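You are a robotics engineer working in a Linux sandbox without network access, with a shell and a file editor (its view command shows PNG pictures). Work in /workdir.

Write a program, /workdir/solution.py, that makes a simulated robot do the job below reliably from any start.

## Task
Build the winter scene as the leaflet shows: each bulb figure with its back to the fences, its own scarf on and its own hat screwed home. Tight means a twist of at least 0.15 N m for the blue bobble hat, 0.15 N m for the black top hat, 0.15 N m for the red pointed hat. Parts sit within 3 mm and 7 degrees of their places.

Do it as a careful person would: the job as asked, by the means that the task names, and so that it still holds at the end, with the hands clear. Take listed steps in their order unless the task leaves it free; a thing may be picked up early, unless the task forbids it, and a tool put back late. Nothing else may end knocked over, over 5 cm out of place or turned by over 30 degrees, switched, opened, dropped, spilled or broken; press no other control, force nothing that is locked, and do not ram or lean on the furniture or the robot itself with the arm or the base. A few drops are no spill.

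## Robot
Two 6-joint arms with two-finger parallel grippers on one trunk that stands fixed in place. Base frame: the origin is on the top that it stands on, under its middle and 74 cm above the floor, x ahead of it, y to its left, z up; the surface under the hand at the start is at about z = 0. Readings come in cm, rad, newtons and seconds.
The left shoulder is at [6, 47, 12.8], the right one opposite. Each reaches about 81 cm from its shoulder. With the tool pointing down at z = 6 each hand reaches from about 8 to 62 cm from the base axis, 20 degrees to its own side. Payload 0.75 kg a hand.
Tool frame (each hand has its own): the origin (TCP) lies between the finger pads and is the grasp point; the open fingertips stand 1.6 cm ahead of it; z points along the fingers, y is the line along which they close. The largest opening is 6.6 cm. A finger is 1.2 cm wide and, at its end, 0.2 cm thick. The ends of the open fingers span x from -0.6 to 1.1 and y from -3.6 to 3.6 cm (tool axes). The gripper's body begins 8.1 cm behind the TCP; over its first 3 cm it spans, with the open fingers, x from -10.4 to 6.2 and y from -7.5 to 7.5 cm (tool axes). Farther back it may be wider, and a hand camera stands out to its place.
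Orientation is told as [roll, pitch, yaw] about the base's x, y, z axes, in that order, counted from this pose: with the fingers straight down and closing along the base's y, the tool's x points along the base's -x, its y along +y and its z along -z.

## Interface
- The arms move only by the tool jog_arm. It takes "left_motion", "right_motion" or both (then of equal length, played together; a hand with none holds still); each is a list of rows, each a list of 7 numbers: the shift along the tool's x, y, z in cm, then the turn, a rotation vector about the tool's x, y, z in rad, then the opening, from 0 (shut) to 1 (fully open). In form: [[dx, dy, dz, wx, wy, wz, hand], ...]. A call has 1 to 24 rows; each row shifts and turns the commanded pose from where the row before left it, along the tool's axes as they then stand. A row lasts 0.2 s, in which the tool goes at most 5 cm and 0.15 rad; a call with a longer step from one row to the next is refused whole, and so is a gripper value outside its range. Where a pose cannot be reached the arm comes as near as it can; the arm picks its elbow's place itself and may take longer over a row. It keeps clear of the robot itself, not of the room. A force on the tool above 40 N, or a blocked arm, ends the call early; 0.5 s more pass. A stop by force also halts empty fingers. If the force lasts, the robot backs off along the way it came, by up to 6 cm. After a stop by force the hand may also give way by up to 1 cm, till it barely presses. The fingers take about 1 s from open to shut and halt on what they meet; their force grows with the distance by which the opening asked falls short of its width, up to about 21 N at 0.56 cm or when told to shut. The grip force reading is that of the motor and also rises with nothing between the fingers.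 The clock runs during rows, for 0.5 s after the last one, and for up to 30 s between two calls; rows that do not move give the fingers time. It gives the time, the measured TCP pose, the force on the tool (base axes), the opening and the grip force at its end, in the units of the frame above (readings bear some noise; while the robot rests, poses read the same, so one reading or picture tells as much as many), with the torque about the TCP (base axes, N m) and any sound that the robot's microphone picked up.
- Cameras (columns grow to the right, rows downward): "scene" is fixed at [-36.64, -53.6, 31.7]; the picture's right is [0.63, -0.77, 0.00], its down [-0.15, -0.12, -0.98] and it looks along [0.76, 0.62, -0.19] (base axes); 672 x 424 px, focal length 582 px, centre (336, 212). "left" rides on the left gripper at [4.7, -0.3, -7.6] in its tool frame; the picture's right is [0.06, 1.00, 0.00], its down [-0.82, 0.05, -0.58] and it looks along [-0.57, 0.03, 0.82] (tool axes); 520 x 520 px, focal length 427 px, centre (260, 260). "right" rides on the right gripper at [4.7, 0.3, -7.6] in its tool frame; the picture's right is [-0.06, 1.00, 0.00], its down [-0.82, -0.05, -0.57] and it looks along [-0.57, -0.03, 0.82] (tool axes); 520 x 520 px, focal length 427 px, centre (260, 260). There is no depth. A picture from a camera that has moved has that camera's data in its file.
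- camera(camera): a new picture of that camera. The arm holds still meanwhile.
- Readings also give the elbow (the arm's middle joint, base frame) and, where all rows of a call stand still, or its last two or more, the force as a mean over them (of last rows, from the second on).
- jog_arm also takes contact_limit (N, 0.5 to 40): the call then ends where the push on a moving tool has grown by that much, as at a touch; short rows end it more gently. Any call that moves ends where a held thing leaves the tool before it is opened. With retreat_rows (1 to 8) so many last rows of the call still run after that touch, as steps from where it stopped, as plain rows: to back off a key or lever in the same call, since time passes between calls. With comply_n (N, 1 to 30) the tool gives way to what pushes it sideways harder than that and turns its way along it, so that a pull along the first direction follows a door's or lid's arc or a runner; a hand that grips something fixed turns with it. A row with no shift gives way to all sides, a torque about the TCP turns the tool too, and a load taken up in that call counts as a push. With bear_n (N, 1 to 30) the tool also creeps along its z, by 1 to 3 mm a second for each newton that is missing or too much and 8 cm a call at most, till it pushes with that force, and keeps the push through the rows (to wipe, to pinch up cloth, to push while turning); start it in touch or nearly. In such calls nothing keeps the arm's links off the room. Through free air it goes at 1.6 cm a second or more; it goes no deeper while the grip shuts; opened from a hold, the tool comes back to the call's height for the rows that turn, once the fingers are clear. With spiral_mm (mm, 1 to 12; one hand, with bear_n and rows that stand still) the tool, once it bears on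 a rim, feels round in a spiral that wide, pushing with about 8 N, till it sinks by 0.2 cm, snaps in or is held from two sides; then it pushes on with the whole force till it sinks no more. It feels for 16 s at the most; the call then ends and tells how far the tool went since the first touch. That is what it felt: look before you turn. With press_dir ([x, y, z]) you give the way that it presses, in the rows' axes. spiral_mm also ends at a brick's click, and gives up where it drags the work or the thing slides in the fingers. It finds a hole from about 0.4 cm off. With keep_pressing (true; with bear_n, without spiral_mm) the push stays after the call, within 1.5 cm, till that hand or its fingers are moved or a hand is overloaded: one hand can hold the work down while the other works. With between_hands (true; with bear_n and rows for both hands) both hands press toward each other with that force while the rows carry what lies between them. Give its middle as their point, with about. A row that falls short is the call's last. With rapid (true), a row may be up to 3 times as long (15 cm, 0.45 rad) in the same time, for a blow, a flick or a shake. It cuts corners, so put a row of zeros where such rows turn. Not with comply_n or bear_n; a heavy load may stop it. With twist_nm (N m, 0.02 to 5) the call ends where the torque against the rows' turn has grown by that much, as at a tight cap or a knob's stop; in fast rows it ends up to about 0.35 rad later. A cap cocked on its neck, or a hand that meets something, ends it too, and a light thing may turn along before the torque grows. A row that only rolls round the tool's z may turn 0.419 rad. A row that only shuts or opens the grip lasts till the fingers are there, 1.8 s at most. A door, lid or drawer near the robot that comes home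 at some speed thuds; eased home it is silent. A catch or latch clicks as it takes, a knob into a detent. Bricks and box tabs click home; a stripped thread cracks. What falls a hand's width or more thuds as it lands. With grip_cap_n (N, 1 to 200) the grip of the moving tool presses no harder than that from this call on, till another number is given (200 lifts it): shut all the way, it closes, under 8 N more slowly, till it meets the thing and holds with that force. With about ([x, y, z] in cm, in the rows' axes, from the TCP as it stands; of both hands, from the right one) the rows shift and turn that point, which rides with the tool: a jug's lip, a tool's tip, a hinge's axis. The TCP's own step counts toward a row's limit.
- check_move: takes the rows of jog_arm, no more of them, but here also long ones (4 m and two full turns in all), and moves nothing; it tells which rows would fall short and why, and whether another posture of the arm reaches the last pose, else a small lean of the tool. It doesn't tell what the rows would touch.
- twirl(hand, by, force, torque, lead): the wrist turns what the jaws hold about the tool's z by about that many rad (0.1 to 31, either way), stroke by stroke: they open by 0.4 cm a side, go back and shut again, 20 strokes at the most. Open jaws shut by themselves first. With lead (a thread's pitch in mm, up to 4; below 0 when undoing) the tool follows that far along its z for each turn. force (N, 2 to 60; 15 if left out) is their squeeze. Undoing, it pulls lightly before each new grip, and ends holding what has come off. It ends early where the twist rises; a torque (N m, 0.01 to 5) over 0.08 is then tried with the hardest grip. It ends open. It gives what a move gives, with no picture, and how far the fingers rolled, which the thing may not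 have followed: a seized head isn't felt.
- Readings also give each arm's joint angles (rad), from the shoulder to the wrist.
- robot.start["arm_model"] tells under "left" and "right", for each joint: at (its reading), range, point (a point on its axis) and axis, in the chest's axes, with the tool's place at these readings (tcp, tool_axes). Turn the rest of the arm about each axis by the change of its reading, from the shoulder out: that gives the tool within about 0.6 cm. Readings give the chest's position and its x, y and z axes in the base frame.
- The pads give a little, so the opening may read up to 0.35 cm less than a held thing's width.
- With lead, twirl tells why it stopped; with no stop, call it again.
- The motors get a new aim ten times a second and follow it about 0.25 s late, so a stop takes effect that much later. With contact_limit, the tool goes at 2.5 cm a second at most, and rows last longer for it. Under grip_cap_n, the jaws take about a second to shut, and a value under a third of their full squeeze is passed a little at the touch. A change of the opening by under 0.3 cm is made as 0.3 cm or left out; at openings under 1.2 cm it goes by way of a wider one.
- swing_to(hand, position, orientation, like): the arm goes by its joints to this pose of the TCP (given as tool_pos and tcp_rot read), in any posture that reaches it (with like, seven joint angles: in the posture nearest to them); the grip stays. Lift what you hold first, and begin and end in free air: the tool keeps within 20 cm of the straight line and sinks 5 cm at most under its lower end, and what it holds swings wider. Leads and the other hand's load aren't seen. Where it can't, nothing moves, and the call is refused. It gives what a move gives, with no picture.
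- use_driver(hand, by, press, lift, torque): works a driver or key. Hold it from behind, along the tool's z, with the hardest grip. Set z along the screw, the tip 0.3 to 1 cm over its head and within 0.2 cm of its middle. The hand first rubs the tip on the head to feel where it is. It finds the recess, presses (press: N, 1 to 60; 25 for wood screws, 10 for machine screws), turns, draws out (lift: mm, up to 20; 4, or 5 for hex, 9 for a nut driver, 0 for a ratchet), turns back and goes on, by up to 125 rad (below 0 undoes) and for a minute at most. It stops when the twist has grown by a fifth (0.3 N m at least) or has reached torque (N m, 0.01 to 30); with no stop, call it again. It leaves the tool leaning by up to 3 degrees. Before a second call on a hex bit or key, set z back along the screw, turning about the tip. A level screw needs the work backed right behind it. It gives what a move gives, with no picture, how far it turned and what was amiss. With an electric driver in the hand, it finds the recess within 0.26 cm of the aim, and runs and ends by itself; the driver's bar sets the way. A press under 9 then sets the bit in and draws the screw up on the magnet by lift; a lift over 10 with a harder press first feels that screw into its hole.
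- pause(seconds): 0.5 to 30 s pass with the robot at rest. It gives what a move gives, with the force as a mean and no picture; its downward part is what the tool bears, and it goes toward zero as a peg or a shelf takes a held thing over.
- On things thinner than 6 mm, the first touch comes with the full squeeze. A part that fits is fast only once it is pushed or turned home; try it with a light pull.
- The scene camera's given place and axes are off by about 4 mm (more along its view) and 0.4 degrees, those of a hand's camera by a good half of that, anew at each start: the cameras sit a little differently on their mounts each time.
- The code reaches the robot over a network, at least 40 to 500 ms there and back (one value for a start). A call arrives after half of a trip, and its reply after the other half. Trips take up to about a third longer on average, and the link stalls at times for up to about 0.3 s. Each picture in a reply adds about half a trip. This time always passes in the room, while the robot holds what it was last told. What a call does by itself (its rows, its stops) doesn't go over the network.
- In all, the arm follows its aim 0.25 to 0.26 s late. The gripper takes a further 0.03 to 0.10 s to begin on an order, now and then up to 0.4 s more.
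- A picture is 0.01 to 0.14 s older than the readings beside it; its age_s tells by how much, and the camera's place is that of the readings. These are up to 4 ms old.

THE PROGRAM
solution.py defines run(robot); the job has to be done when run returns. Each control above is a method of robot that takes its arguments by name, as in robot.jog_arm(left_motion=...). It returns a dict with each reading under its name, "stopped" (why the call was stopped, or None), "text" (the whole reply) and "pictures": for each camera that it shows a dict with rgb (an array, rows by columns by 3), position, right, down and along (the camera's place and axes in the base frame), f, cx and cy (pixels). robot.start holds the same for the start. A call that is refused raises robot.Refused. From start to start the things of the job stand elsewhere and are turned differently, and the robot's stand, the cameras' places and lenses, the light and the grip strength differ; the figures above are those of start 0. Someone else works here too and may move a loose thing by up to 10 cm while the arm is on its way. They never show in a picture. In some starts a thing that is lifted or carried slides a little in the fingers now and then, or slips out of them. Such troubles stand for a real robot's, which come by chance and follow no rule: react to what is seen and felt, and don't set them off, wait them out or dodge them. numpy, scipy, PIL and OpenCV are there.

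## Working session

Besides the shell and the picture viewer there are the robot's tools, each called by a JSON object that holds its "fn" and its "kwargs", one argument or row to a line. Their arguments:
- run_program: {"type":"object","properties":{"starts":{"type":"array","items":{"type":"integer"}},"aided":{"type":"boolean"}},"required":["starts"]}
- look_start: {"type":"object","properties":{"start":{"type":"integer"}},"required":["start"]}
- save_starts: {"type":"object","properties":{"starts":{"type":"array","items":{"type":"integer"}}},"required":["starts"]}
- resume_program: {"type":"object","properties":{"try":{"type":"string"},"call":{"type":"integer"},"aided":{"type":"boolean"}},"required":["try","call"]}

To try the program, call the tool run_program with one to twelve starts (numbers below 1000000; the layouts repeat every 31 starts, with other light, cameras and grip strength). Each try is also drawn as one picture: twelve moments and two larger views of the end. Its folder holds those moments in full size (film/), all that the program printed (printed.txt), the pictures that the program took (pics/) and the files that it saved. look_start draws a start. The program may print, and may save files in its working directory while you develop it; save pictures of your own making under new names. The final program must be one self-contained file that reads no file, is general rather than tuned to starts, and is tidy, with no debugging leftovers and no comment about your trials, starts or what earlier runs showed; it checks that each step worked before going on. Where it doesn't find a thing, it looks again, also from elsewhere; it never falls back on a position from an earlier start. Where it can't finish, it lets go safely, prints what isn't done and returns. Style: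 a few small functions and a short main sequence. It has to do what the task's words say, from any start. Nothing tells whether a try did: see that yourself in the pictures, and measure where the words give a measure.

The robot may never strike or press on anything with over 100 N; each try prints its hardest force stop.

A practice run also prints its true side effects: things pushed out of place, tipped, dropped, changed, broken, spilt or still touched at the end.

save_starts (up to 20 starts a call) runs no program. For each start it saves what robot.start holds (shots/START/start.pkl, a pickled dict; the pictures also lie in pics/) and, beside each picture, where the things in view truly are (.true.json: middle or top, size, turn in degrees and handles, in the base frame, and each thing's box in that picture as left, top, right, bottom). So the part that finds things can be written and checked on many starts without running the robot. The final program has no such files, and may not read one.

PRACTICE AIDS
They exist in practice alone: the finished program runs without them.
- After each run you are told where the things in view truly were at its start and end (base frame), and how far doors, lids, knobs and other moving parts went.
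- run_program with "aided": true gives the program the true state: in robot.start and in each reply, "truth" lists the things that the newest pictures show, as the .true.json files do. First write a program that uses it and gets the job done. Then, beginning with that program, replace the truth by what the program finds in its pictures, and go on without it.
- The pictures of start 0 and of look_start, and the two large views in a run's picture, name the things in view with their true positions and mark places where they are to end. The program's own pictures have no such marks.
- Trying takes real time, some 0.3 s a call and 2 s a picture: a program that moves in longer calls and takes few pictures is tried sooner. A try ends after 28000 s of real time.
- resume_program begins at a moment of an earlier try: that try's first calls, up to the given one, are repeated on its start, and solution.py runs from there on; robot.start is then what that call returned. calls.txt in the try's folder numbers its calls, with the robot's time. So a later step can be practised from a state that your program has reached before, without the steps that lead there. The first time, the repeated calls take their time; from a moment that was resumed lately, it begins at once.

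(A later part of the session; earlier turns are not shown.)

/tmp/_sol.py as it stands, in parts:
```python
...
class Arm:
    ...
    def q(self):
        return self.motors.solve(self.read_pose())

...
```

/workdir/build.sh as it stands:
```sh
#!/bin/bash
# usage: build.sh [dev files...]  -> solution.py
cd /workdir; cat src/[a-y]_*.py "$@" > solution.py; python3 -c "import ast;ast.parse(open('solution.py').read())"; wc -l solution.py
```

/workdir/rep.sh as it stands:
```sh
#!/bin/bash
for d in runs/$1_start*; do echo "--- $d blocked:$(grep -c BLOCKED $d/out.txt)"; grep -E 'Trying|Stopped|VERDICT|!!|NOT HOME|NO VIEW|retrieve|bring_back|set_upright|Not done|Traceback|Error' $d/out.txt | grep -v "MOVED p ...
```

View /workdir/runs/094_start215/film.png

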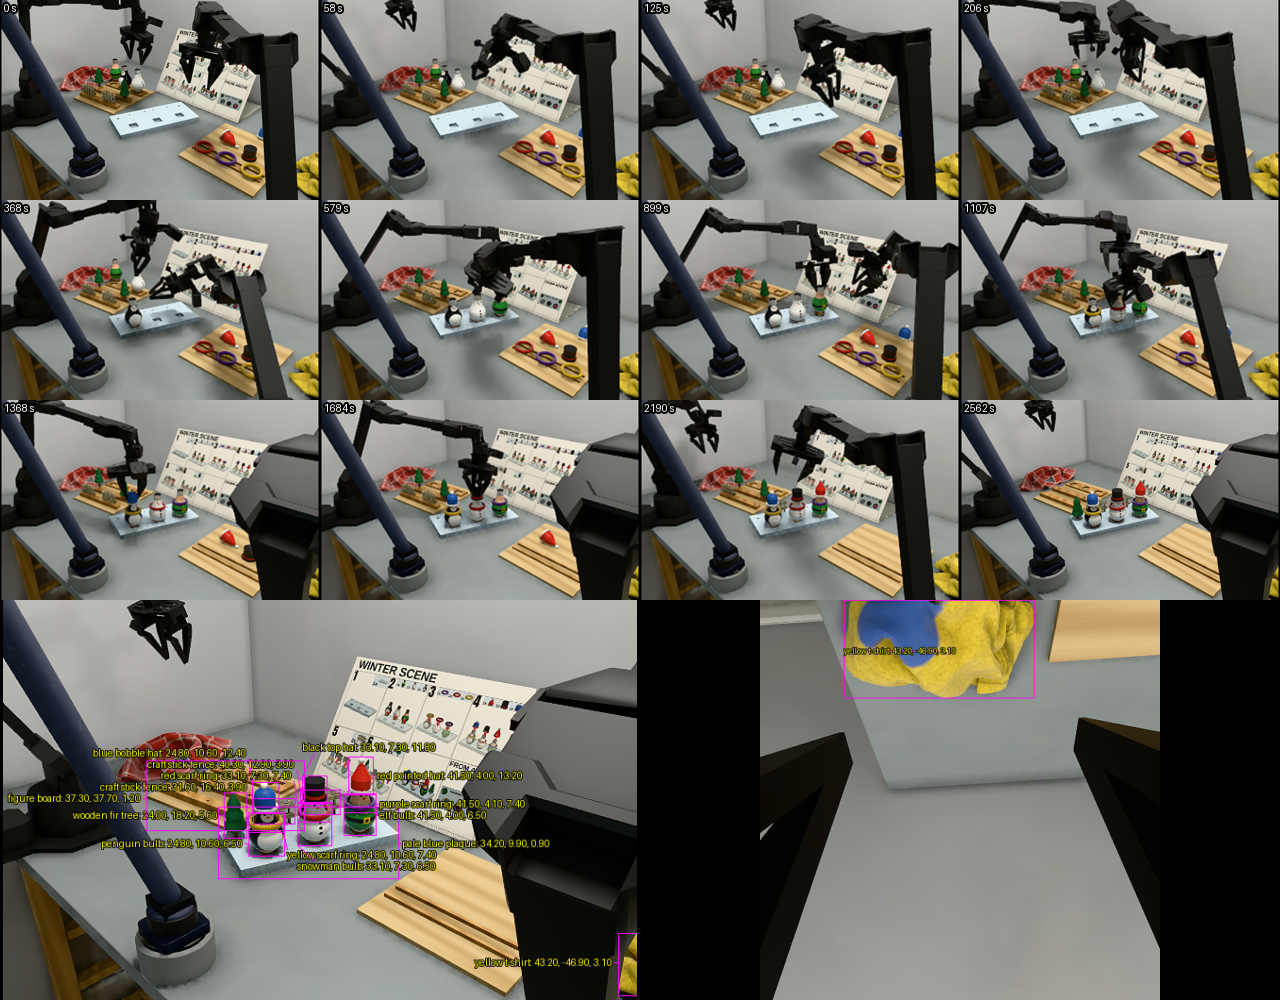

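```bash
cd /workdir; cat > chk.py <<'E'
import numpy as np,sys
# per line: start plaque(x y yaw) 3 figures(x y z yaw) 3 rings(x y z) 3 hats(x y z) 2 fences(x y z yaw) 2 trees(x y z)
for l in sys.stdin:
    v=list(map(float,l.split()))
    if not v: continue
    s,px,py,a=v[:4];v=v[4:];c,n=np.cos(np.radians(a)),np.sin(np.radians(a))
    def loc(p):d=np.array(p[:2])-[px,py];return np.array([c*d[0]+n*d[1],-n*d[0]+c*d[1],p[2]])
    e=[];y=[]
    for k in range(3):p=v[4*k:4*k+4];e.append(np.linalg.norm(loc(p)-[9*(k-1),-2.8,6.5]));y.append((p[3]-a+180)%360-180)
    for k in range(3):e.append(np.linalg.norm(loc(v[12+3*k:])-[9*(k-1),-2.8,7.4]))
    for k in range(3):e.append(np.linalg.norm(loc(v[21+3*k:])-[9*(k-1),-2.8,(12.4,11.8,13.2)[k]]))
    for k in range(2):p=v[30+4*k:34+4*k];q=loc(p);e.append(np.linalg.norm(q-[4.7*np.sign(q[0]),5,3.9]));y.append((p[3]-a+90)%180-90)
    for k in range(2):q=loc(v[38+3*k:]);e.append(np.linalg.norm(q-[12.5*np.sign(q[0]),4,5.6]))
    print(int(s),'worst %.1f mm'%(10*max(e)),'worst turn %.0f deg'%max(np.abs(y)),np.round(10*np.array(e),0))
E
python3 chk.py <<'E'
207 26.7 11.1 164 36.1 11.3 6.5 162 27.4 13.8 6.5 164 18.8 16.3 6.5 161 36.1 11.3 7.4 27.5 13.8 7.4 18.9 16.3 7.4 36.1 11.3 12.4 27.4 13.8 11.8 18.8 16.3 13.2 29.8 5.0 3.9 163 20.8 7.6 3.9 -17 37.5 3.7 5.6 13.6 10.8 5.6
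208 28.6 8.0 -36 19.7 11.0 6.5 -38 27.0 5.7 6.5 -38 34.3 0.5 6.5 -38 19.7 11.0 7.4 27.0 5.7 7.4 34.3 0.4 7.4 19.7 11.0 12.4 27.0 5.7 11.8 34.3 0.5 13.2 27.8 14.8 3.9 144 35.3 9.3 3.9 144 20.8 18.6 5.6 41.1 3.9 5.6
209 33.6 -1.3 -71 28.1 6.4 6.5 -73 31.0 -2.2 6.5 -73 33.8 -10.6 6.5 -71 28.1 6.4 7.4 30.9 -2.2 7.4 33.8 -10.7 7.4 28.1 6.4 12.4 31.0 -2.2 11.8 33.8 -10.6 13.2 39.9 -4.1 3.9 109 36.9 4.8 3.9 109 33.4 11.9 5.6 41.4 -11.8 5.6
210 30.4 5.2 -170 38.7 9.5 6.5 -172 29.9 7.9 6.5 -172 21.0 6.3 6.5 -171 38.7 9.5 7.4 29.8 8.0 7.4 21.0 6.3 7.4 38.7 9.5 12.4 29.9 7.9 11.8 21.0 6.3 13.2 35.9 1.0 3.9 10 26.7 -0.5 3.9 10 18.8 -1.0 5.6 43.4 3.4 5.6
211 32.1 8.1 163 41.5 8.2 6.5 163 32.9 10.8 6.5 160 24.3 13.5 6.5 161 41.5 8.2 7.4 32.9 10.8 7.4 24.3 13.5 7.4 41.5 8.2 12.4 32.9 10.8 11.8 24.3 13.5 13.2 26.1 4.8 3.9 -17 35.1 2.0 3.9 -17 18.9 8.1 5.6 42.8 0.7 5.6
212 25.9 8.0 134 34.2 3.5 6.5 132 27.9 9.9 6.5 132 21.6 16.4 6.5 133 34.2 3.5 7.4 28.0 9.9 7.4 21.7 16.4 7.4 34.2 3.5 12.4 27.9 9.9 11.8 21.6 16.4 13.2 25.7 1.1 3.9 135 19.1 7.8 3.9 -45 31.8 -3.7 5.6 14.4 14.1 5.6
213 37.6 7.4 -88 34.6 16.4 6.5 -88 34.8 7.3 6.5 -90 35.2 -1.7 6.5 -90 34.6 16.4 7.4 34.8 7.3 7.4 35.1 -1.7 7.4 34.6 16.4 12.4 34.8 7.3 11.8 35.2 -1.7 13.2 42.5 12.3 3.9 92 42.8 2.9 3.9 92 42.1 -4.9 5.6 41.2 20.0 5.6
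214 30.0 2.3 -171 38.5 6.5 6.5 -173 29.6 5.1 6.5 -172 20.7 3.5 6.5 -171 38.5 6.5 7.4 29.6 5.0 7.4 20.7 3.6 7.4 38.5 6.5 12.4 29.6 5.1 11.8 20.7 3.5 13.2 26.2 -3.5 3.9 9 35.4 -1.7 3.9 -171 43.0 0.4 5.6 18.4 -3.7 5.6
215 34.2 9.9 -21 24.8 10.6 6.5 -23 33.1 7.3 6.5 -23 41.5 4.0 6.5 -23 24.8 10.6 7.4 33.1 7.3 7.4 41.5 4.1 7.4 24.8 10.6 12.4 33.1 7.3 11.8 41.5 4.0 13.2 40.3 12.9 3.9 158 31.6 16.4 3.9 159 24.0 18.2 5.6 47.3 9.1 5.6
216 30.2 9.3 -15 20.8 8.9 6.5 -17 29.4 6.6 6.5 -18 38.1 4.2 6.5 -17 20.8 8.9 7.4 29.5 6.5 7.4 38.1 4.2 7.4 20.8 8.9 12.4 29.4 6.6 11.8 38.1 4.2 13.2 27.0 15.3 3.9 165 36.1 12.8 3.9 164 19.1 16.4 5.6 43.3 9.8 5.6
217 30.0 7.7 -8 20.7 6.2 6.5 -11 29.6 4.9 6.5 -11 38.5 3.6 6.5 -10 20.7 6.2 7.4 29.7 4.9 7.4 38.5 3.6 7.4 20.7 6.2 12.4 29.6 4.9 11.8 38.5 3.6 13.2 26.1 13.4 3.9 172 35.4 11.9 3.9 171 18.2 13.5 5.6 43.0 9.8 5.6
218 27.2 2.7 167 36.7 3.4 6.5 165 27.9 5.4 6.5 165 19.1 7.5 6.5 165 36.7 3.4 7.4 27.9 5.4 7.4 19.1 7.5 7.4 36.7 3.4 12.4 27.9 5.4 11.8 19.1 7.5 13.2 30.7 -3.2 3.9 -13 21.5 -1.1 3.9 -13 38.6 -4.0 5.6 14.2 1.6 5.6
E
./build.sh src/z_main.py exp/log.py; sed -n 150,220p exp/log.py
```

```text
207 worst 1.6 mm worst turn 3 deg [0. 1. 0. 0. 0. 1. 0. 1. 0. 0. 0. 2. 1.]
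208 worst 0.9 mm worst turn 2 deg [0. 1. 1. 0. 1. 1. 0. 1. 1. 1. 0. 0. 0.]
209 worst 1.5 mm worst turn 2 deg [1. 0. 1. 1. 1. 1. 1. 0. 1. 0. 1. 1. 1.]
210 worst 1.2 mm worst turn 2 deg [1. 1. 1. 1. 1. 1. 1. 1. 1. 1. 1. 1. 0.]
211 worst 1.9 mm worst turn 3 deg [1. 0. 1. 1. 0. 1. 1. 0. 1. 1. 1. 2. 1.]
212 worst 1.4 mm worst turn 2 deg [0. 0. 1. 0. 1. 0. 0. 0. 1. 1. 1. 1. 1.]
213 worst 1.5 mm worst turn 2 deg [2. 0. 1. 2. 0. 0. 2. 0. 1. 1. 0. 1. 1.]
214 worst 2.0 mm worst turn 2 deg [1. 1. 2. 1. 1. 1. 1. 1. 2. 1. 2. 1. 2.]
215 worst 1.5 mm worst turn 2 deg [1. 1. 1. 1. 1. 1. 1. 1. 1. 1. 1. 1. 1.]
216 worst 1.3 mm worst turn 3 deg [0. 1. 1. 0. 1. 1. 0. 1. 1. 1. 1. 1. 1.]
217 worst 1.4 mm worst turn 3 deg [0. 0. 1. 0. 1. 1. 0. 0. 1. 1. 1. 1. 1.]
218 worst 1.2 mm worst turn 2 deg [1. 1. 1. 1. 1. 1. 1. 1. 1. 1. 0. 1. 1.]
2570 solution.py
    pickle.dump(R.start,open('start.pkl','wb'));open('cal.pkl','wb').write(open(d+'/cal.pkl','rb').read())
    sc=Scene(R());ST.update(G=S['G'],truth=S['truth'],calls=call);sc.link.call('pause',seconds=.5)
    for a,x in zip(sc.arms,S['arms']):a.__dict__.update(x);a.assume(x['errors'])
    for t,x in zip((sc.plaque,*sc.things),S['things']):t.__dict__.update(x)
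    F=S['furniture'];sc.furniture=list(zip((FIGURE_BOARD,HAT_BOARD,LEAFLET,WALLS),[*F[:3],shift(*(F[0]+F[1])[:3,3]/2)]));sc.ground=Ground.__new__(Ground);sc.ground.room=S['room']
    if 'patch' in globals():patch(sc)
    build(sc,[[t for t in s if 'UPTO' not in globals() or sc.things.index(t)<UPTO] for s in sc.steps]);free_hands(sc)

def _setop(s,width,_o=Arm.set_opening,**k):
    _o(s,width,**k)
    if width==0:
        ST['shut']=(s.width,float(s.read('grip_force')),s.link.reply['stopped'],s.read('force'))
        if abs(s.width-ST['want'])>.45:ST['sc'].picture(s);ST['shut']+=(ST['n'],)
Arm.set_opening=_setop
def _take(arm,thing,start,grip,*a,_t=take_hold):
    ST['shut']=None;ST['ease_n']=0;ST['ease_miss']=[];ST['want']=thing.width_in(grip)
    try:return _t(arm,thing,start,grip,*a)
    except Trouble:P('MISSED',ST['shut'],'want',thing.width_in(grip));raise
take_hold=_take
def _jog2(s,steps,_j=Arm.jog,**k):
    r=_j(s,steps,**k)
    if globals().get('TRACE') and not s.load:
        c=sys._getframe(1);names=[]
        while c and len(names)<3:
            if not c.f_code.co_name.startswith('_') and c.f_code.co_name!='g':names.append(c.f_code.co_name)
            c=c.f_back
        P('   jog',len(steps),'/'.join(names),'aim',s.aim[:3,3],'read',s.read_pose()[:3,3],'w',s.width,'F',s.read('force'),(s.link.reply['stopped'] or '')[:30])
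    return r
Arm.jog=_jog2
def _join(s,h,T,_j=Scene.join):P('!!JOIN bring_back',h.name);_j(s,h,T)
Scene.join=_join
def _hca(sc,a,_h=has_come_along,_l=likeness):
    got=[]
    globals()['likeness']=lambda *x,**k:got.append(_l(*x,**k)) or got[-1]
    try:r=_h(sc,a)
    finally:globals()['likeness']=_l
    P('!!ALONG' if r else 'along?',r,got[-1]);return r
has_come_along=_hca
wrapf('roomier_roll',lambda r,m,sc,a,x:P('roll',r,'room %.1f'%gap_between(a.pieces(a.q+[0,0,0,0,0,a.chain.sign*r])[:1],sc.around(a.load))))
def _slide(s,offsets,_s=Arm.slide,**k):
    r=_s(s,offsets,**k)
    if 'trace' in ST and s.load:ST['trace'].append(s.tool@s.grip)
    return r
Arm.slide=_slide
def _sink(a,depth,slack,_k=sink):
    if not a.load or slack!=.45:return _k(a,depth,slack)
    T0=a.tool@a.grip;ST['trace']=[];q0=a.q
    try:r=_k(a,depth,slack)
    finally:tr=ST.pop('trace')
    o=unit((T0[:3,3]-a.chain.shoulder)*[1,1,0]);B=np.array([o,np.cross(UP,o),UP])
    P('sinktrace',r,a.load.name.split()[-1],'bend %.2f'%q0[2],' '.join('%.2f,%.2f,%.2f'%tuple(B@(T-T0)[:3,3]) for T in tr));return r
sink=_sink
```

{"fn": "run_program", "kwargs": {
  "starts": [219,220,221,222,223,224,225,226,227,228,229,230],
  "aided": true
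}}

```text
start 219: the program ran to its end; ended at 2189 s after 1049 calls; force stops 0; side effects: none; picture: runs/095_start219/film.png
truly, at the start (base frame, cm): pale blue plaque middle [23.7, -2.2, 0.9], turned 13.0 degrees; penguin bulb middle [43.9, 27.4, 6.6], turned -93.0 degrees; yellow scarf ring middle [32.5, -41.5, 2.0], turned 92.0 degrees; snowman bulb middle [43.6, 20.0, 6.6], turned -3.0 degrees; red scarf ring middle [31.9, -25.9, 2.0], turned 92.0 degrees; elf bulb middle [44.3, 34.9, 6.6], turned -93.0 degrees; purple scarf ring middle [32.2, -33.7, 2.0], turned 92.0 degrees; wooden fir tree middle [35.3, 35.9, 5.7], turned 87.0 degrees; craft stick fence middle [28.2, 34.2, 4.0], turned -93.0 degrees; wooden fir tree middle [33.2, 29.5, 5.7], turned -165.0 degrees; craft stick fence middle [27.7, 22.2, 4.0], turned -93.0 degrees; blue bobble hat middle [52.6, -29.2, 2.8], turned -68.0 degrees; black top hat middle [44.8, -20.2, 2.3], turned 82.0 degrees; red pointed hat middle [38.8, -29.0, 2.2], turned -102.0 degrees; figure board middle [36.9, 27.8, 1.2], turned -93.0 degrees; hat board middle [38.2, -33.5, 0.8], turned -88.0 degrees
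truly, at the end (base frame, cm): pale blue plaque middle [27.1, -3.1, 0.9], turned 14.0 degrees; penguin bulb middle [19.0, -7.9, 6.5], turned 11.0 degrees; yellow scarf ring middle [19.1, -7.9, 7.4], turned -3.0 degrees; snowman bulb middle [27.8, -5.8, 6.5], turned 11.0 degrees; red scarf ring middle [27.8, -5.8, 7.4], turned -12.0 degrees; elf bulb middle [36.5, -3.7, 6.5], turned 12.0 degrees; purple scarf ring middle [36.5, -3.6, 7.4], turned 7.0 degrees; wooden fir tree middle [14.0, -2.2, 5.6], turned -167.0 degrees; craft stick fence middle [21.4, 0.6, 3.9], turned -167.0 degrees; wooden fir tree middle [38.3, 3.7, 5.6], turned 44.0 degrees; craft stick fence middle [30.6, 2.8, 3.9], turned -167.0 degrees; black top hat middle [27.8, -5.8, 11.8], turned 55.0 degrees; red pointed hat middle [36.5, -3.7, 13.2], turned -150.0 degrees; red tea towel middle [39.2, 53.5, 1.7], its own corners [[39.8, 44.3, 0.8], [22.1, 50.2, 0.9], [58.8, 54.6, 0.1], [38.8, 44.5, 0.1]], 37% lying open; yellow t-shirt middle [43.2, -56.9, 3.1], its own corners (two of the hem, then the upper outer ends) [[44.3, -60.1, 0.9], [45.0, -57.5, 0.1], [51.8, -51.1, 0.1], [33.2, -59.6, 0.2]], the middle of its top edge [41.5, -52.5, 0.2], 21% lying open; hat board middle [38.2, -33.5, 0.8], turned -88.0 degrees

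start 220: the program ran to its end; ended at 2082 s after 1001 calls; force stops 0; side effects: none; picture: runs/095_start220/film.png
truly, at the start (base frame, cm): pale blue plaque middle [24.1, 12.6, 0.9], turned -7.0 degrees; penguin bulb middle [44.7, 37.3, 6.6], turned -92.0 degrees; snowman bulb middle [44.4, 29.8, 6.6], turned -2.0 degrees; red scarf ring middle [31.0, -14.7, 2.0], turned 90.0 degrees; elf bulb middle [45.0, 44.8, 6.6], turned -92.0 degrees; purple scarf ring middle [31.0, -22.5, 2.0], turned 90.0 degrees; wooden fir tree middle [36.0, 45.7, 5.7], turned 88.0 degrees; craft stick fence middle [29.0, 44.0, 4.0], turned -92.0 degrees; wooden fir tree middle [32.9, 27.2, 5.7], turned -120.0 degrees; craft stick fence middle [28.4, 32.0, 4.0], turned -92.0 degrees; blue bobble hat middle [49.7, -29.8, 3.1], turned 16.0 degrees; black top hat middle [40.1, -29.9, 2.5], turned 3.0 degrees; red pointed hat middle [48.3, -14.0, 2.2], turned 66.0 degrees; hat board middle [37.0, -22.5, 0.8], turned -90.0 degrees; figure board middle [37.7, 37.6, 1.2], turned -92.0 degrees; winter scene leaflet middle [63.0, 7.5, 13.3], turned -90.0 degrees
truly, at the end (base frame, cm): pale blue plaque middle [27.3, 14.7, 0.9], turned -25.0 degrees; penguin bulb middle [18.0, 16.0, 6.5], turned -28.0 degrees; yellow scarf ring middle [18.0, 16.0, 7.4], turned 61.0 degrees; snowman bulb middle [26.1, 12.1, 6.5], turned -27.0 degrees; red scarf ring middle [26.1, 12.2, 7.4], turned 83.0 degrees; elf bulb middle [34.3, 8.3, 6.5], turned -27.0 degrees; purple scarf ring middle [34.2, 8.4, 7.4], turned 79.0 degrees; wooden fir tree middle [17.7, 23.6, 5.6], turned 69.0 degrees; craft stick fence middle [25.2, 21.2, 3.9], turned 155.0 degrees; wooden fir tree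 middle [40.4, 13.0, 5.6], turned -31.0 degrees; craft stick fence middle [33.7, 17.3, 3.9], turned 155.0 degrees; blue bobble hat middle [18.0, 16.0, 12.4], turned 27.0 degrees; black top hat middle [26.1, 12.1, 11.8], turned -18.0 degrees; red pointed hat middle [34.3, 8.3, 13.2], turned -177.0 degrees; yellow t-shirt middle [43.2, -46.9, 3.1], its own corners (two of the hem, then the upper outer ends) [[44.3, -50.1, 0.9], [45.0, -47.5, 0.1], [51.8, -41.1, 0.1], [33.2, -49.6, 0.2]], the middle of its top edge [41.5, -42.5, 0.2], 21% lying open; figure board middle [37.6, 37.7, 1.2], turned -93.0 degrees

start 221: the program ran to its end; ended at 2406 s after 1194 calls; force stops 0; side effects: none; picture: runs/095_start221/film.png
truly, at the start (base frame, cm): pale blue plaque middle [33.1, 5.4, 0.9], turned -156.0 degrees; penguin bulb middle [43.8, 34.0, 6.6], turned -89.0 degrees; yellow scarf ring middle [31.8, -36.4, 2.0], turned 90.0 degrees; snowman bulb middle [44.0, 26.5, 6.6], turned 1.0 degrees; red scarf ring middle [31.9, -20.8, 2.0], turned 90.0 degrees; elf bulb middle [59.9, 45.0, 2.6], turned -88.0 degrees; purple scarf ring middle [31.8, -28.6, 2.0], turned 90.0 degrees; wooden fir tree middle [36.4, 38.6, 5.7], turned 85.0 degrees; craft stick fence middle [27.7, 39.7, 4.0], turned -89.0 degrees; wooden fir tree middle [36.7, 30.5, 5.7], turned 24.0 degrees; craft stick fence middle [28.0, 27.7, 4.0], turned -89.0 degrees; blue bobble hat middle [44.8, -30.5, 3.1], turned -92.0 degrees; black top hat middle [40.5, -38.5, 2.5], turned 56.0 degrees; red pointed hat middle [42.4, -18.6, 2.2], turned 21.0 degrees; hat board middle [37.8, -28.6, 0.8], turned -90.0 degrees; figure board middle [36.8, 33.8, 1.2], turned -89.0 degrees
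truly, at the end (base frame, cm): pale blue plaque middle [33.1, 5.5, 0.9], turned -156.0 degrees; penguin bulb middle [40.2, 11.7, 6.5], turned -158.0 degrees; yellow scarf ring middle [40.3, 11.7, 7.4], turned 84.0 degrees; snowman bulb middle [31.9, 8.1, 6.5], turned -158.0 degrees; red scarf ring middle [31.9, 8.0, 7.4], turned 54.0 degrees; elf bulb middle [23.7, 4.4, 6.5], turned -158.0 degrees; purple scarf ring middle [23.7, 4.4, 7.4], turned -48.0 degrees; wooden fir tree middle [46.1, 6.9, 5.6], turned -32.0 degrees; craft stick fence middle [30.8, -1.0, 3.9], turned 24.0 degrees; wooden fir tree middle [23.3, -3.2, 5.6], turned -29.0 degrees; craft stick fence middle [39.4, 2.8, 3.9], turned 24.0 degrees; blue bobble hat middle [40.2, 11.7, 12.4], turned -165.0 degrees; black top hat middle [31.9, 8.1, 11.8], turned 6.0 degrees; red pointed hat middle [23.7, 4.4, 13.2], turned -137.0 degrees; yellow t-shirt middle [43.2, -51.9, 3.1], its own corners (two of the hem, then the upper outer ends) [[44.3, -55.1, 0.9], [45.0, -52.5, 0.1], [51.8, -46.1, 0.1], [33.2, -54.6, 0.2]], the middle of its top edge [41.5, -47.5, 0.2], 21% lying open; figure board middle [36.8, 33.9, 1.2], turned -89.0 degrees

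start 222: the program ran to its end; ended at 2373 s after 1010 calls; force stops 0; side effects: none; picture: runs/095_start222/film.png
truly, at the start (base frame, cm): pale blue plaque middle [31.0, 2.9, 0.9], turned -172.0 degrees; penguin bulb middle [44.0, 32.5, 6.6], turned -90.0 degrees; yellow scarf ring middle [31.0, -35.3, 2.0], turned 90.0 degrees; snowman bulb middle [48.3, 24.4, 6.6], turned -165.0 degrees; red scarf ring middle [31.0, -19.7, 2.0], turned 90.0 degrees; elf bulb middle [44.0, 40.0, 6.6], turned -90.0 degrees; purple scarf ring middle [31.0, -27.5, 2.0], turned 90.0 degrees; wooden fir tree middle [35.0, 40.5, 5.7], turned 90.0 degrees; craft stick fence middle [28.0, 38.5, 4.0], turned -90.0 degrees; wooden fir tree middle [40.2, 22.0, 5.7], turned -105.0 degrees; craft stick fence middle [28.0, 26.5, 4.0], turned -90.0 degrees; blue bobble hat middle [50.5, -16.4, 2.8], turned -88.0 degrees; black top hat middle [49.8, -31.4, 2.5], turned -116.0 degrees; red pointed hat middle [41.1, -21.1, 2.2], turned 112.0 degrees; hat board middle [37.0, -27.5, 0.8], turned -90.0 degrees; figure board middle [37.0, 32.5, 1.2], turned -90.0 degrees
truly, at the end (base frame, cm): pale blue plaque middle [30.9, 3.1, 0.9], turned -172.0 degrees; penguin bulb middle [39.5, 7.0, 6.5], turned -175.0 degrees; yellow scarf ring middle [39.5, 7.0, 7.4], turned -112.0 degrees; snowman bulb middle [30.5, 5.9, 6.5], turned -175.0 degrees; red scarf ring middle [30.6, 5.8, 7.4], turned 107.0 degrees; elf bulb middle [21.6, 4.7, 6.5], turned -175.0 degrees; purple scarf ring middle [21.6, 4.7, 7.4], turned -51.0 degrees; wooden fir tree middle [43.8, 0.7, 5.6], turned 153.0 degrees; craft stick fence middle [36.3, -1.2, 3.9], turned -172.0 degrees; wooden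 fir tree middle [19.0, -2.5, 5.6], turned -161.0 degrees; craft stick fence middle [26.9, -2.5, 3.9], turned 8.0 degrees; blue bobble hat middle [39.5, 7.0, 12.4], turned 9.0 degrees; black top hat middle [30.5, 5.9, 11.8], turned -113.0 degrees; red pointed hat middle [21.6, 4.7, 13.2], turned -169.0 degrees; yellow t-shirt middle [43.2, -51.9, 3.1], its own corners (two of the hem, then the upper outer ends) [[44.3, -55.1, 0.9], [45.0, -52.5, 0.1], [51.8, -46.1, 0.1], [33.2, -54.6, 0.2]], the middle of its top edge [41.5, -47.5, 0.2], 21% lying open; red tea towel middle [39.2, 58.5, 1.7], its own corners [[39.8, 49.3, 0.8], [22.1, 55.2, 0.9], [58.8, 59.6, 0.1], [38.8, 49.5, 0.1]], 37% lying open

start 223: the program ran to its end; ended at 2435 s after 1094 calls; force stops 0; side effects: none; picture: runs/095_start223/film.png
truly, at the start (base frame, cm): pale blue plaque middle [33.9, -2.6, 0.9], turned 18.0 degrees; penguin bulb middle [44.5, 28.4, 6.6], turned -95.0 degrees; yellow scarf ring middle [31.0, -40.3, 2.0], turned 90.0 degrees; snowman bulb middle [43.9, 20.9, 6.6], turned -5.0 degrees; red scarf ring middle [31.0, -24.7, 2.0], turned 90.0 degrees; elf bulb middle [45.2, 35.9, 6.6], turned -95.0 degrees; purple scarf ring middle [31.0, -32.5, 2.0], turned 90.0 degrees; wooden fir tree middle [37.6, 27.2, 5.7], turned 71.0 degrees; craft stick fence middle [29.1, 35.8, 4.0], turned -95.0 degrees; wooden fir tree middle [34.9, 21.2, 5.7], turned 85.0 degrees; craft stick fence middle [28.1, 23.8, 4.0], turned -95.0 degrees; blue bobble hat middle [38.3, -27.6, 3.1], turned 36.0 degrees; black top hat middle [50.8, -39.5, 2.3], turned -14.0 degrees; red pointed hat middle [50.0, -29.3, 2.0], turned 150.0 degrees; hat board middle [37.0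, -32.5, 0.8], turned -90.0 degrees; figure board middle [37.6, 29.0, 1.2], turned -95.0 degrees
truly, at the end (base frame, cm): pale blue plaque middle [33.2, -4.8, 0.9], turned 16.0 degrees; penguin bulb middle [25.3, -10.0, 6.5], turned 14.0 degrees; yellow scarf ring middle [25.3, -10.0, 7.4], turned 178.0 degrees; snowman bulb middle [33.9, -7.5, 6.5], turned 14.0 degrees; red scarf ring middle [34.0, -7.5, 7.4], turned -167.0 degrees; elf bulb middle [42.6, -5.0, 6.5], turned 14.0 degrees; purple scarf ring middle [42.6, -5.0, 7.4], turned -156.0 degrees; wooden fir tree middle [20.1, -4.4, 5.6], turned 129.0 degrees; craft stick fence middle [27.2, -1.3, 3.9], turned -164.0 degrees; wooden fir tree middle [44.1, 2.5, 5.6], turned -56.0 degrees; craft stick fence middle [36.3, 1.3, 3.9], turned -165.0 degrees; blue bobble hat middle [25.3, -10.0, 12.4], turned 59.0 degrees; black top hat middle [33.9, -7.5, 11.8], turned 20.0 degrees; red pointed hat middle [42.6, -5.0, 13.2], turned 177.0 degrees; red tea towel middle [39.1, 53.6, 1.7], its own corners [[39.8, 44.3, 0.8], [22.1, 50.2, 0.9], [58.7, 54.6, 0.1], [38.8, 44.5, 0.1]], 37% lying open; yellow t-shirt middle [43.2, -56.9, 3.1], its own corners (two of the hem, then the upper outer ends) [[44.3, -60.1, 0.9], [45.0, -57.5, 0.1], [51.8, -51.1, 0.1], [33.2, -59.6, 0.2]], the middle of its top edge [41.5, -52.5, 0.2], 21% lying open

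start 224: the program ran to its end; ended at 2485 s after 1110 calls; force stops 0; side effects: none; picture: runs/095_start224/film.png
truly, at the start (base frame, cm): pale blue plaque middle [37.6, 7.6, 0.9], turned -94.0 degrees; penguin bulb middle [44.0, 38.3, 6.6], turned -86.0 degrees; yellow scarf ring middle [31.0, -30.3, 2.0], turned 90.0 degrees; snowman bulb middle [44.6, 30.8, 6.6], turned 4.0 degrees; red scarf ring middle [31.0, -14.7, 2.0], turned 90.0 degrees; elf bulb middle [43.5, 45.8, 6.6], turned -86.0 degrees; purple scarf ring middle [31.0, -22.5, 2.0], turned 90.0 degrees; wooden fir tree middle [34.5, 45.6, 5.7], turned 94.0 degrees; craft stick fence middle [27.6, 43.0, 4.0], turned -86.0 degrees; wooden fir tree middle [37.3, 30.9, 5.7], turned 71.0 degrees; craft stick fence middle [28.6, 31.1, 4.0], turned -86.0 degrees; blue bobble hat middle [51.1, -22.5, 2.9], turned 78.0 degrees; black top hat middle [47.2, -31.1, 2.5], turned 137.0 degrees; red pointed hat middle [44.1, -14.6, 2.2], turned -24.0 degrees; hat board middle [37.0, -22.5, 0.8], turned -90.0 degrees; figure board middle [37.1, 37.7, 1.2], turned -86.0 degrees
truly, at the end (base frame, cm): pale blue plaque middle [37.5, 7.7, 0.9], turned -94.0 degrees; penguin bulb middle [35.3, 16.9, 6.5], turned -96.0 degrees; yellow scarf ring middle [35.3, 16.9, 7.4], turned 4.0 degrees; snowman bulb middle [34.7, 7.9, 6.5], turned -96.0 degrees; red scarf ring middle [34.7, 7.9, 7.4], turned 83.0 degrees; elf bulb middle [34.0, -1.1, 6.5], turned -96.0 degrees; purple scarf ring middle [34.0, -1.0, 7.4], turned -97.0 degrees; wooden fir tree middle [40.6, -5.1, 5.6], turned -92.0 degrees; craft stick fence middle [42.1, 2.7, 3.9], turned 86.0 degrees; wooden fir tree middle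 [42.3, 19.8, 5.6], turned -24.0 degrees; craft stick fence middle [42.8, 11.9, 3.9], turned 86.0 degrees; blue bobble hat middle [35.3, 16.9, 12.4], turned 142.0 degrees; black top hat middle [34.7, 7.9, 11.8], turned 128.0 degrees; red pointed hat middle [34.0, -1.1, 13.2], turned -155.0 degrees; yellow t-shirt middle [43.2, -46.9, 3.1], its own corners (two of the hem, then the upper outer ends) [[44.3, -50.1, 0.9], [45.0, -47.5, 0.1], [51.8, -41.1, 0.1], [33.2, -49.6, 0.2]], the middle of its top edge [41.5, -42.5, 0.2], 21% lying open; figure board middle [37.0, 37.8, 1.2], turned -86.0 degrees

start 225: the program ran to its end; ended at 2340 s after 1154 calls; force stops 0; side effects: none; picture: runs/095_start225/film.png
truly, at the start (base frame, cm): pale blue plaque middle [28.6, 4.7, 0.9], turned 20.0 degrees; penguin bulb middle [39.1, 37.8, 6.6], turned -86.0 degrees; yellow scarf ring middle [26.9, -31.3, 2.0], turned 94.0 degrees; snowman bulb middle [39.6, 30.3, 6.6], turned 4.0 degrees; elf bulb middle [38.5, 45.3, 6.6], turned -86.0 degrees; purple scarf ring middle [26.3, -23.5, 2.0], turned 94.0 degrees; wooden fir tree middle [27.2, 45.3, 4.8], turned -151.0 degrees; craft stick fence middle [22.5, 42.6, 4.0], turned -86.0 degrees; wooden fir tree middle [30.7, 29.1, 5.7], turned 94.0 degrees; craft stick fence middle [23.5, 30.6, 4.0], turned -86.0 degrees; blue bobble hat middle [34.6, -21.5, 3.1], turned 40.0 degrees; black top hat middle [42.2, -29.4, 2.5], turned 88.0 degrees; red pointed hat middle [34.0, -33.2, 2.2], turned 172.0 degrees; hat board middle [32.3, -23.0, 0.8], turned -86.0 degrees; winter scene leaflet middle [57.6, 9.0, 13.3], turned -89.0 degrees; figure board middle [32.1, 37.3, 1.2], turned -86.0 degrees
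truly, at the end (base frame, cm): pale blue plaque middle [31.0, 3.7, 0.9], turned 20.0 degrees; penguin bulb middle [23.5, -2.0, 6.5], turned 18.0 degrees; yellow scarf ring middle [23.5, -2.0, 7.4], turned -165.0 degrees; snowman bulb middle [31.9, 1.1, 6.5], turned 18.0 degrees; red scarf ring middle [31.9, 1.1, 7.4], turned 85.0 degrees; elf bulb middle [40.4, 4.1, 6.5], turned 18.0 degrees; purple scarf ring middle [40.4, 4.1, 7.4], turned 97.0 degrees; wooden fir tree middle [41.4, 11.7, 5.6], turned -150.0 degrees; craft stick fence middle [24.8, 6.8, 3.9], turned 20.0 degrees; wooden fir tree middle [17.9, 3.2, 5.6], turned 93.0 degrees; craft stick fence middle [33.7, 10.0, 3.9], turned -160.0 degrees; blue bobble hat middle [23.5, -2.0, 12.4], turned 72.0 degrees; black top hat middle [31.9, 1.1, 11.8], turned -83.0 degrees; red pointed hat middle [40.4, 4.1, 13.2], turned 175.0 degrees; yellow t-shirt middle [38.2, -46.9, 3.1], its own corners (two of the hem, then the upper outer ends) [[39.3, -50.1, 0.9], [40.0, -47.5, 0.1], [46.8, -41.1, 0.1], [28.2, -49.6, 0.2]], the middle of its top edge [36.5, -42.5, 0.2], 21% lying open; figure board middle [32.1, 37.2, 1.2], turned -86.0 degrees

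start 226: the program ran to its end; ended at 2548 s after 1117 calls; force stops 0; side effects: none; picture: runs/095_start226/film.png
truly, at the start (base frame, cm): pale blue plaque middle [25.9, 8.1, 0.9], turned 19.0 degrees; penguin bulb middle [44.0, 37.5, 6.6], turned -90.0 degrees; yellow scarf ring middle [32.6, -30.9, 2.0], turned 91.0 degrees; snowman bulb middle [48.5, 29.3, 6.6], turned 102.0 degrees; red scarf ring middle [32.4, -15.3, 2.0], turned 91.0 degrees; elf bulb middle [44.0, 45.0, 6.6], turned -90.0 degrees; purple scarf ring middle [32.5, -23.1, 2.0], turned 91.0 degrees; wooden fir tree middle [37.1, 41.9, 5.7], turned -103.0 degrees; wooden fir tree middle [38.4, 27.8, 5.7], turned -130.0 degrees; craft stick fence middle [28.0, 31.5, 4.0], turned -90.0 degrees; blue bobble hat middle [40.1, -33.0, 3.1], turned 161.0 degrees; black top hat middle [50.3, -26.5, 2.5], turned 126.0 degrees; red pointed hat middle [22.8, -10.4, 1.4], turned 29.0 degrees; figure board middle [37.0, 37.5, 1.2], turned -90.0 degrees; hat board middle [38.5, -23.0, 0.8], turned -89.0 degrees; winter scene leaflet middle [63.0, 7.5, 13.3], turned -90.0 degrees
truly, at the end (base frame, cm): pale blue plaque middle [29.5, 10.3, 0.9], turned 18.0 degrees; penguin bulb middle [21.7, 4.9, 6.5], turned 16.0 degrees; yellow scarf ring middle [21.8, 4.9, 7.4], turned 123.0 degrees; snowman bulb middle [30.3, 7.6, 6.5], turned 16.0 degrees; red scarf ring middle [30.2, 7.7, 7.4], turned 79.0 degrees; elf bulb middle [38.9, 10.4, 6.5], turned 16.0 degrees; purple scarf ring middle [38.9, 10.4, 7.4], turned -90.0 degrees; wooden fir tree middle [16.4, 10.3, 5.6], turned 54.0 degrees; craft stick fence middle [23.5, 13.7, 3.9], turned -162.0 degrees; wooden fir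 tree middle [40.2, 17.9, 5.6], turned 83.0 degrees; craft stick fence middle [32.4, 16.5, 3.9], turned -162.0 degrees; blue bobble hat middle [21.7, 4.9, 12.4], turned 47.0 degrees; black top hat middle [30.3, 7.6, 11.8], turned -52.0 degrees; red pointed hat middle [38.9, 10.4, 13.2], turned -146.0 degrees; yellow t-shirt middle [43.2, -46.9, 3.1], its own corners (two of the hem, then the upper outer ends) [[44.3, -50.1, 0.9], [45.0, -47.5, 0.1], [51.8, -41.1, 0.1], [33.2, -49.6, 0.2]], the middle of its top edge [41.5, -42.5, 0.2], 21% lying open; figure board middle [36.9, 37.5, 1.2], turned -90.0 degrees

start 227: the program ran to its end; ended at 2288 s after 1012 calls; force stops 0; side effects: none; picture: runs/095_start227/film.png
truly, at the start (base frame, cm): pale blue plaque middle [29.2, 8.3, 0.9], turned -22.0 degrees; penguin bulb middle [44.2, 37.3, 6.6], turned -98.0 degrees; yellow scarf ring middle [31.0, -30.3, 2.0], turned 90.0 degrees; snowman bulb middle [43.2, 29.9, 6.6], turned -8.0 degrees; red scarf ring middle [31.0, -14.7, 2.0], turned 90.0 degrees; elf bulb middle [45.2, 44.8, 6.6], turned -98.0 degrees; purple scarf ring middle [31.0, -22.5, 2.0], turned 90.0 degrees; wooden fir tree middle [38.0, 46.5, 5.7], turned -150.0 degrees; craft stick fence middle [29.2, 45.4, 4.0], turned -98.0 degrees; wooden fir tree middle [36.7, 32.8, 5.7], turned -113.0 degrees; craft stick fence middle [27.6, 33.5, 4.0], turned -98.0 degrees; blue bobble hat middle [41.9, -15.1, 3.1], turned -77.0 degrees; black top hat middle [46.9, -30.5, 2.5], turned -96.0 degrees; red pointed hat middle [49.5, -16.4, 2.0], turned 46.0 degrees; hat board middle [37.0, -22.5, 0.8], turned -90.0 degrees; winter scene leaflet middle [63.0, 7.5, 13.3], turned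 -90.0 degrees
truly, at the end (base frame, cm): pale blue plaque middle [29.3, 8.3, 0.9], turned -23.0 degrees; penguin bulb middle [19.9, 9.2, 6.5], turned -24.0 degrees; yellow scarf ring middle [19.9, 9.2, 7.4], turned 117.0 degrees; snowman bulb middle [28.2, 5.7, 6.5], turned -25.0 degrees; red scarf ring middle [28.2, 5.8, 7.4], turned 65.0 degrees; elf bulb middle [36.5, 2.3, 6.5], turned -25.0 degrees; purple scarf ring middle [36.5, 2.3, 7.4], turned 59.0 degrees; wooden fir tree middle [19.3, 16.8, 5.6], turned -163.0 degrees; craft stick fence middle [26.8, 14.7, 3.9], turned 158.0 degrees; wooden fir tree middle [42.4, 7.2, 5.6], turned -24.0 degrees; craft stick fence middle [35.6, 11.1, 3.9], turned 157.0 degrees; blue bobble hat middle [19.9, 9.2, 12.4], turned 65.0 degrees; black top hat middle [28.2, 5.7, 11.8], turned 52.0 degrees; red pointed hat middle [36.5, 2.3, 13.2], turned -158.0 degrees; yellow t-shirt middle [43.2, -46.9, 3.1], its own corners (two of the hem, then the upper outer ends) [[44.3, -50.1, 0.9], [45.0, -47.5, 0.1], [51.8, -41.1, 0.1], [33.2, -49.6, 0.2]], the middle of its top edge [41.5, -42.5, 0.2], 21% lying open; figure board middle [37.3, 38.3, 1.2], turned -98.0 degrees

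start 228: the program ran to its end; ended at 2050 s after 1013 calls; force stops 0; side effects: none; picture: runs/095_start228/film.png
truly, at the start (base frame, cm): pale blue plaque middle [28.5, 12.5, 0.9], turned -22.0 degrees; penguin bulb middle [44.0, 42.5, 6.6], turned -90.0 degrees; yellow scarf ring middle [31.0, -25.3, 2.0], turned 90.0 degrees; snowman bulb middle [44.0, 35.0, 6.6], turned 0.0 degrees; red scarf ring middle [31.0, -9.7, 2.0], turned 90.0 degrees; elf bulb middle [44.0, 50.0, 6.6], turned -90.0 degrees; purple scarf ring middle [31.0, -17.5, 2.0], turned 90.0 degrees; wooden fir tree middle [35.0, 50.5, 5.7], turned 90.0 degrees; wooden fir tree middle [33.2, 32.9, 5.7], turned -122.0 degrees; craft stick fence middle [28.0, 36.5, 4.0], turned -90.0 degrees; blue bobble hat middle [40.5, -15.4, 3.1], turned 124.0 degrees; black top hat middle [49.5, -23.9, 2.5], turned -115.0 degrees; red pointed hat middle [47.2, -6.9, 2.0], turned 156.0 degrees; hat board middle [37.0, -17.5, 0.8], turned -90.0 degrees; figure board middle [37.0, 42.5, 1.2], turned -90.0 degrees; winter scene leaflet middle [63.0, 12.5, 13.3], turned -90.0 degrees
truly, at the end (base frame, cm): pale blue plaque middle [28.6, 12.4, 0.9], turned -22.0 degrees; penguin bulb middle [19.2, 13.3, 6.5], turned -25.0 degrees; yellow scarf ring middle [19.2, 13.3, 7.4], turned 122.0 degrees; snowman bulb middle [27.5, 9.8, 6.5], turned -24.0 degrees; red scarf ring middle [27.5, 9.9, 7.4], turned 81.0 degrees; elf bulb middle [35.9, 6.4, 6.5], turned -24.0 degrees; purple scarf ring middle [35.8, 6.4, 7.4], turned 78.0 degrees; wooden fir tree middle [18.6, 20.9, 5.6], turned 69.0 degrees; craft stick fence middle [34.9, 15.2, 3.9], turned 158.0 degrees; wooden fir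 tree middle [41.7, 11.3, 5.6], turned -33.0 degrees; craft stick fence middle [26.2, 18.9, 3.9], turned 158.0 degrees; blue bobble hat middle [19.2, 13.3, 12.4], turned 70.0 degrees; black top hat middle [27.5, 9.8, 11.8], turned -168.0 degrees; red pointed hat middle [35.9, 6.4, 13.2], turned 51.0 degrees; yellow t-shirt middle [43.2, -41.9, 3.1], its own corners (two of the hem, then the upper outer ends) [[44.3, -45.1, 0.9], [45.0, -42.5, 0.1], [51.8, -36.1, 0.1], [33.2, -44.6, 0.2]], the middle of its top edge [41.5, -37.5, 0.2], 21% lying open; figure board middle [37.0, 42.5, 1.2], turned -90.0 degrees

start 229: the program ran to its end; ended at 2279 s after 1061 calls; force stops 0; side effects: none; picture: runs/095_start229/film.png
truly, at the start (base frame, cm): pale blue plaque middle [34.6, 8.1, 0.9], turned -164.0 degrees; penguin bulb middle [44.0, 37.5, 6.6], turned -90.0 degrees; yellow scarf ring middle [31.0, -30.3, 2.0], turned 90.0 degrees; snowman bulb middle [44.0, 30.0, 6.6], turned 0.0 degrees; red scarf ring middle [31.0, -14.7, 2.0], turned 90.0 degrees; elf bulb middle [44.0, 45.0, 6.6], turned -90.0 degrees; purple scarf ring middle [31.0, -22.5, 2.0], turned 90.0 degrees; wooden fir tree middle [36.6, 33.2, 5.7], turned 118.0 degrees; craft stick fence middle [28.0, 43.5, 4.0], turned -90.0 degrees; wooden fir tree middle [28.2, 17.3, 1.8], turned -93.0 degrees; craft stick fence middle [28.0, 31.5, 4.0], turned -90.0 degrees; blue bobble hat middle [51.4, -29.4, 2.8], turned -7.0 degrees; black top hat middle [41.3, -22.7, 2.5], turned 138.0 degrees; red pointed hat middle [48.4, -15.2, 2.2], turned 14.0 degrees; hat board middle [37.0, -22.5, 0.8], turned -90.0 degrees; figure board middle [37.0, 37.5, 1.2], turned -90.0 degrees
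truly, at the end (base frame, cm): pale blue plaque middle [34.8, 8.1, 0.9], turned -165.0 degrees; penguin bulb middle [42.7, 13.2, 6.5], turned -167.0 degrees; yellow scarf ring middle [42.8, 13.1, 7.4], turned 39.0 degrees; snowman bulb middle [34.0, 10.8, 6.5], turned -167.0 degrees; red scarf ring middle [34.0, 10.8, 7.4], turned 82.0 degrees; elf bulb middle [25.3, 8.5, 6.5], turned -167.0 degrees; purple scarf ring middle [25.4, 8.5, 7.4], turned -49.0 degrees; wooden fir tree middle [47.8, 7.5, 5.6], turned -106.0 degrees; craft stick fence middle [40.7, 4.5, 3.9], turned 15.0 degrees; wooden fir tree middle [23.8, 1.0, 5.6], turned 131.0 degrees; craft stick fence middle [31.6, 2.0, 3.9], turned 15.0 degrees; blue bobble hat middle [42.7, 13.2, 12.4], turned 20.0 degrees; black top hat middle [34.0, 10.8, 11.8], turned -135.0 degrees; red pointed hat middle [25.3, 8.5, 13.2], turned -167.0 degrees; yellow t-shirt middle [43.1, -46.9, 3.0], its own corners (two of the hem, then the upper outer ends) [[44.3, -50.1, 0.9], [45.0, -47.5, 0.1], [51.8, -41.1, 0.1], [33.2, -49.6, 0.2]], the middle of its top edge [41.6, -42.6, 0.2], 21% lying open; figure board middle [37.0, 37.5, 1.2], turned -90.0 degrees

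start 230: the program ran to its end; ended at 2433 s after 1109 calls; force stops 0; side effects: none; picture: runs/095_start230/film.png
truly, at the start (base frame, cm): pale blue plaque middle [32.7, 6.9, 0.9], turned 0.0 degrees; penguin bulb middle [44.0, 37.5, 6.6], turned -90.0 degrees; yellow scarf ring middle [31.1, -29.7, 2.0], turned 86.0 degrees; snowman bulb middle [44.0, 30.0, 6.6], turned 0.0 degrees; red scarf ring middle [32.2, -14.2, 2.0], turned 86.0 degrees; elf bulb middle [44.0, 45.0, 6.6], turned -90.0 degrees; purple scarf ring middle [31.6, -22.0, 2.0], turned 86.0 degrees; wooden fir tree middle [35.0, 45.5, 5.7], turned 90.0 degrees; craft stick fence middle [28.0, 43.5, 4.0], turned -90.0 degrees; wooden fir tree middle [35.0, 29.5, 5.7], turned 90.0 degrees; craft stick fence middle [28.0, 31.5, 4.0], turned -90.0 degrees; blue bobble hat middle [24.3, -11.9, 2.9], turned 71.0 degrees; black top hat middle [48.0, -31.9, 2.5], turned 65.0 degrees; red pointed hat middle [38.6, -32.4, 2.2], turned -29.0 degrees; figure board middle [37.0, 37.5, 1.2], turned -90.0 degrees; hat board middle [37.6, -22.4, 0.8], turned -94.0 degrees
truly, at the end (base frame, cm): pale blue plaque middle [32.8, 6.9, 0.9], turned -1.0 degrees; penguin bulb middle [23.7, 4.2, 6.5], turned -3.0 degrees; yellow scarf ring middle [23.7, 4.2, 7.4], turned 123.0 degrees; snowman bulb middle [32.7, 4.1, 6.5], turned -3.0 degrees; red scarf ring middle [32.8, 4.2, 7.4], turned 88.0 degrees; elf bulb middle [41.7, 4.0, 6.5], turned -3.0 degrees; purple scarf ring middle [41.7, 4.0, 7.4], turned -91.0 degrees; wooden fir tree middle [20.3, 11.0, 5.6], turned 109.0 degrees; craft stick fence middle [37.6, 11.8, 3.9], turned 179.0 degrees; wooden fir tree middle [45.3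, 10.7, 5.6], turned -167.0 degrees; craft stick fence middle [28.2, 11.9, 3.9], turned 180.0 degrees; blue bobble hat middle [23.7, 4.2, 12.4], turned 66.0 degrees; black top hat middle [32.7, 4.1, 11.8], turned -47.0 degrees; red pointed hat middle [41.7, 4.0, 13.2], turned -173.0 degrees; yellow t-shirt middle [43.2, -46.9, 3.1], its own corners (two of the hem, then the upper outer ends) [[44.3, -50.1, 0.9], [45.0, -47.5, 0.1], [51.8, -41.1, 0.1], [33.2, -49.6, 0.2]], the middle of its top edge [41.5, -42.5, 0.2], 21% lying open; figure board middle [37.0, 37.6, 1.2], turned -90.0 degrees
```

```bash
cd /workdir; ./rep.sh 095 220 14; grep -h final runs/095_start219/out.txt
```

```text
--- runs/095_start219 blocked:4
 2189  VERDICT OK cpu202 real1521
--- runs/095_start220 blocked:1
 2082  VERDICT OK cpu186 real1437
--- runs/095_start221 blocked:2
  538   NO VIEW [55.86 37.91  5.44]
  928   set_upright
 2106   set_upright
 2406  VERDICT OK cpu221 real1622
--- runs/095_start222 blocked:2
  760   NOT HOME d[-0.14  0.11  0.77] t0.9 y0.1 [3.3 3.  4.3] 5.51
 2373  VERDICT OK cpu188 real1530
--- runs/095_start223 blocked:4
 1891   !!MOVED snowman bulb [34.1, -7.1, 6.5] 15.0 0 -> [33.9, -7.5, 6.5] 14.0 0
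 1891   !!MOVED elf bulb [42.7, -4.4, 6.5] 17.0 0 -> [42.6, -5.0, 6.5] 14.0 0
 1891   !!MOVED purple scarf ring [42.8, -4.4, 7.4] -152.0 3 -> [42.6, -4.9, 7.4] -156.0 3
 1891   !!MOVED black top hat [34.1, -7.1, 11.8] 21.0 0 -> [33.9, -7.5, 11.8] 20.0 0
 2435  VERDICT OK cpu204 real1577
--- runs/095_start224 blocked:4
 2144   set_upright
 2484  VERDICT OK cpu223 real1613
--- runs/095_start225 blocked:4
Trying again: the bobble hat is no longer where it was.
 1776   set_upright
 2340  VERDICT OK cpu228 real1580
--- runs/095_start226 blocked:4
  949   set_upright
 2028   set_upright
 2256   set_upright
 2548  VERDICT OK cpu206 real1610
--- runs/095_start227 blocked:0
  726   NOT HOME d[0.12 0.07 0.72] t0.8 y0.0 [3.2 8.3 1.1] 5.54
 1562   !! stopped in row 5 (right hand): the held thing left the tool;  [] [(array([ 0.65,  0.72,  1.43,  1.62,  1.3 , -1.92]), array([37.,  2., 12.]), array([-2.6, -2. ,  0. ]))] advance
 2288  VERDICT OK cpu202 real1505
--- runs/095_start228 blocked:0
 2050  VERDICT OK cpu202 real1469
--- runs/095_start229 blocked:0
 1757   set_upright
 1907   set_upright
 2279  VERDICT OK cpu210 real1543
--- runs/095_start230 blocked:1
  844   NOT HOME d[-0.1   0.13  0.35] t0.7 y0.0 [2.6 6.4 9.4] 5.57
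Trying again: the right fence is no longer where it was.
 2433  VERDICT OK cpu189 real1536
 2189  final penguin [-0.02  0.1   0.06] tilt 0 yaw -3.0
 2189  final snowman [0.03 0.01 0.06] tilt 0 yaw -3.0
 2189  final elf [-0.02 -0.06  0.06] tilt 0 yaw -2.0
 2189  final yellow scarf [0.08 0.08 0.  ] tilt 3 yaw -0.0
 2189  final red scarf [0.03 0.01 0.  ] tilt 3 yaw -0.0
 2189  final purple scarf [-0.    0.04  0.  ] tilt 4 yaw -0.0
 2189  final bobble hat [-0.02  0.1   0.07] tilt 0 yaw 0.0
 2189  final top hat [0.03 0.01 0.03] tilt 0 yaw 0.0
 2189  final pointed hat [-0.02 -0.06  0.05] tilt 0 yaw 0.0
 2189  final left fence [ 0.06 -0.03 -0.  ] tilt 0 yaw -1.0
 2189  final right fence [ 0.12 -0.12 -0.  ] tilt 0 yaw -1.0
 2189  final left tree [ 0.01  0.04 -0.  ] tilt 0 yaw -0.0
 2189  final right tree [ 0.01 -0.11 -0.  ] tilt 0 yaw 0.0
```

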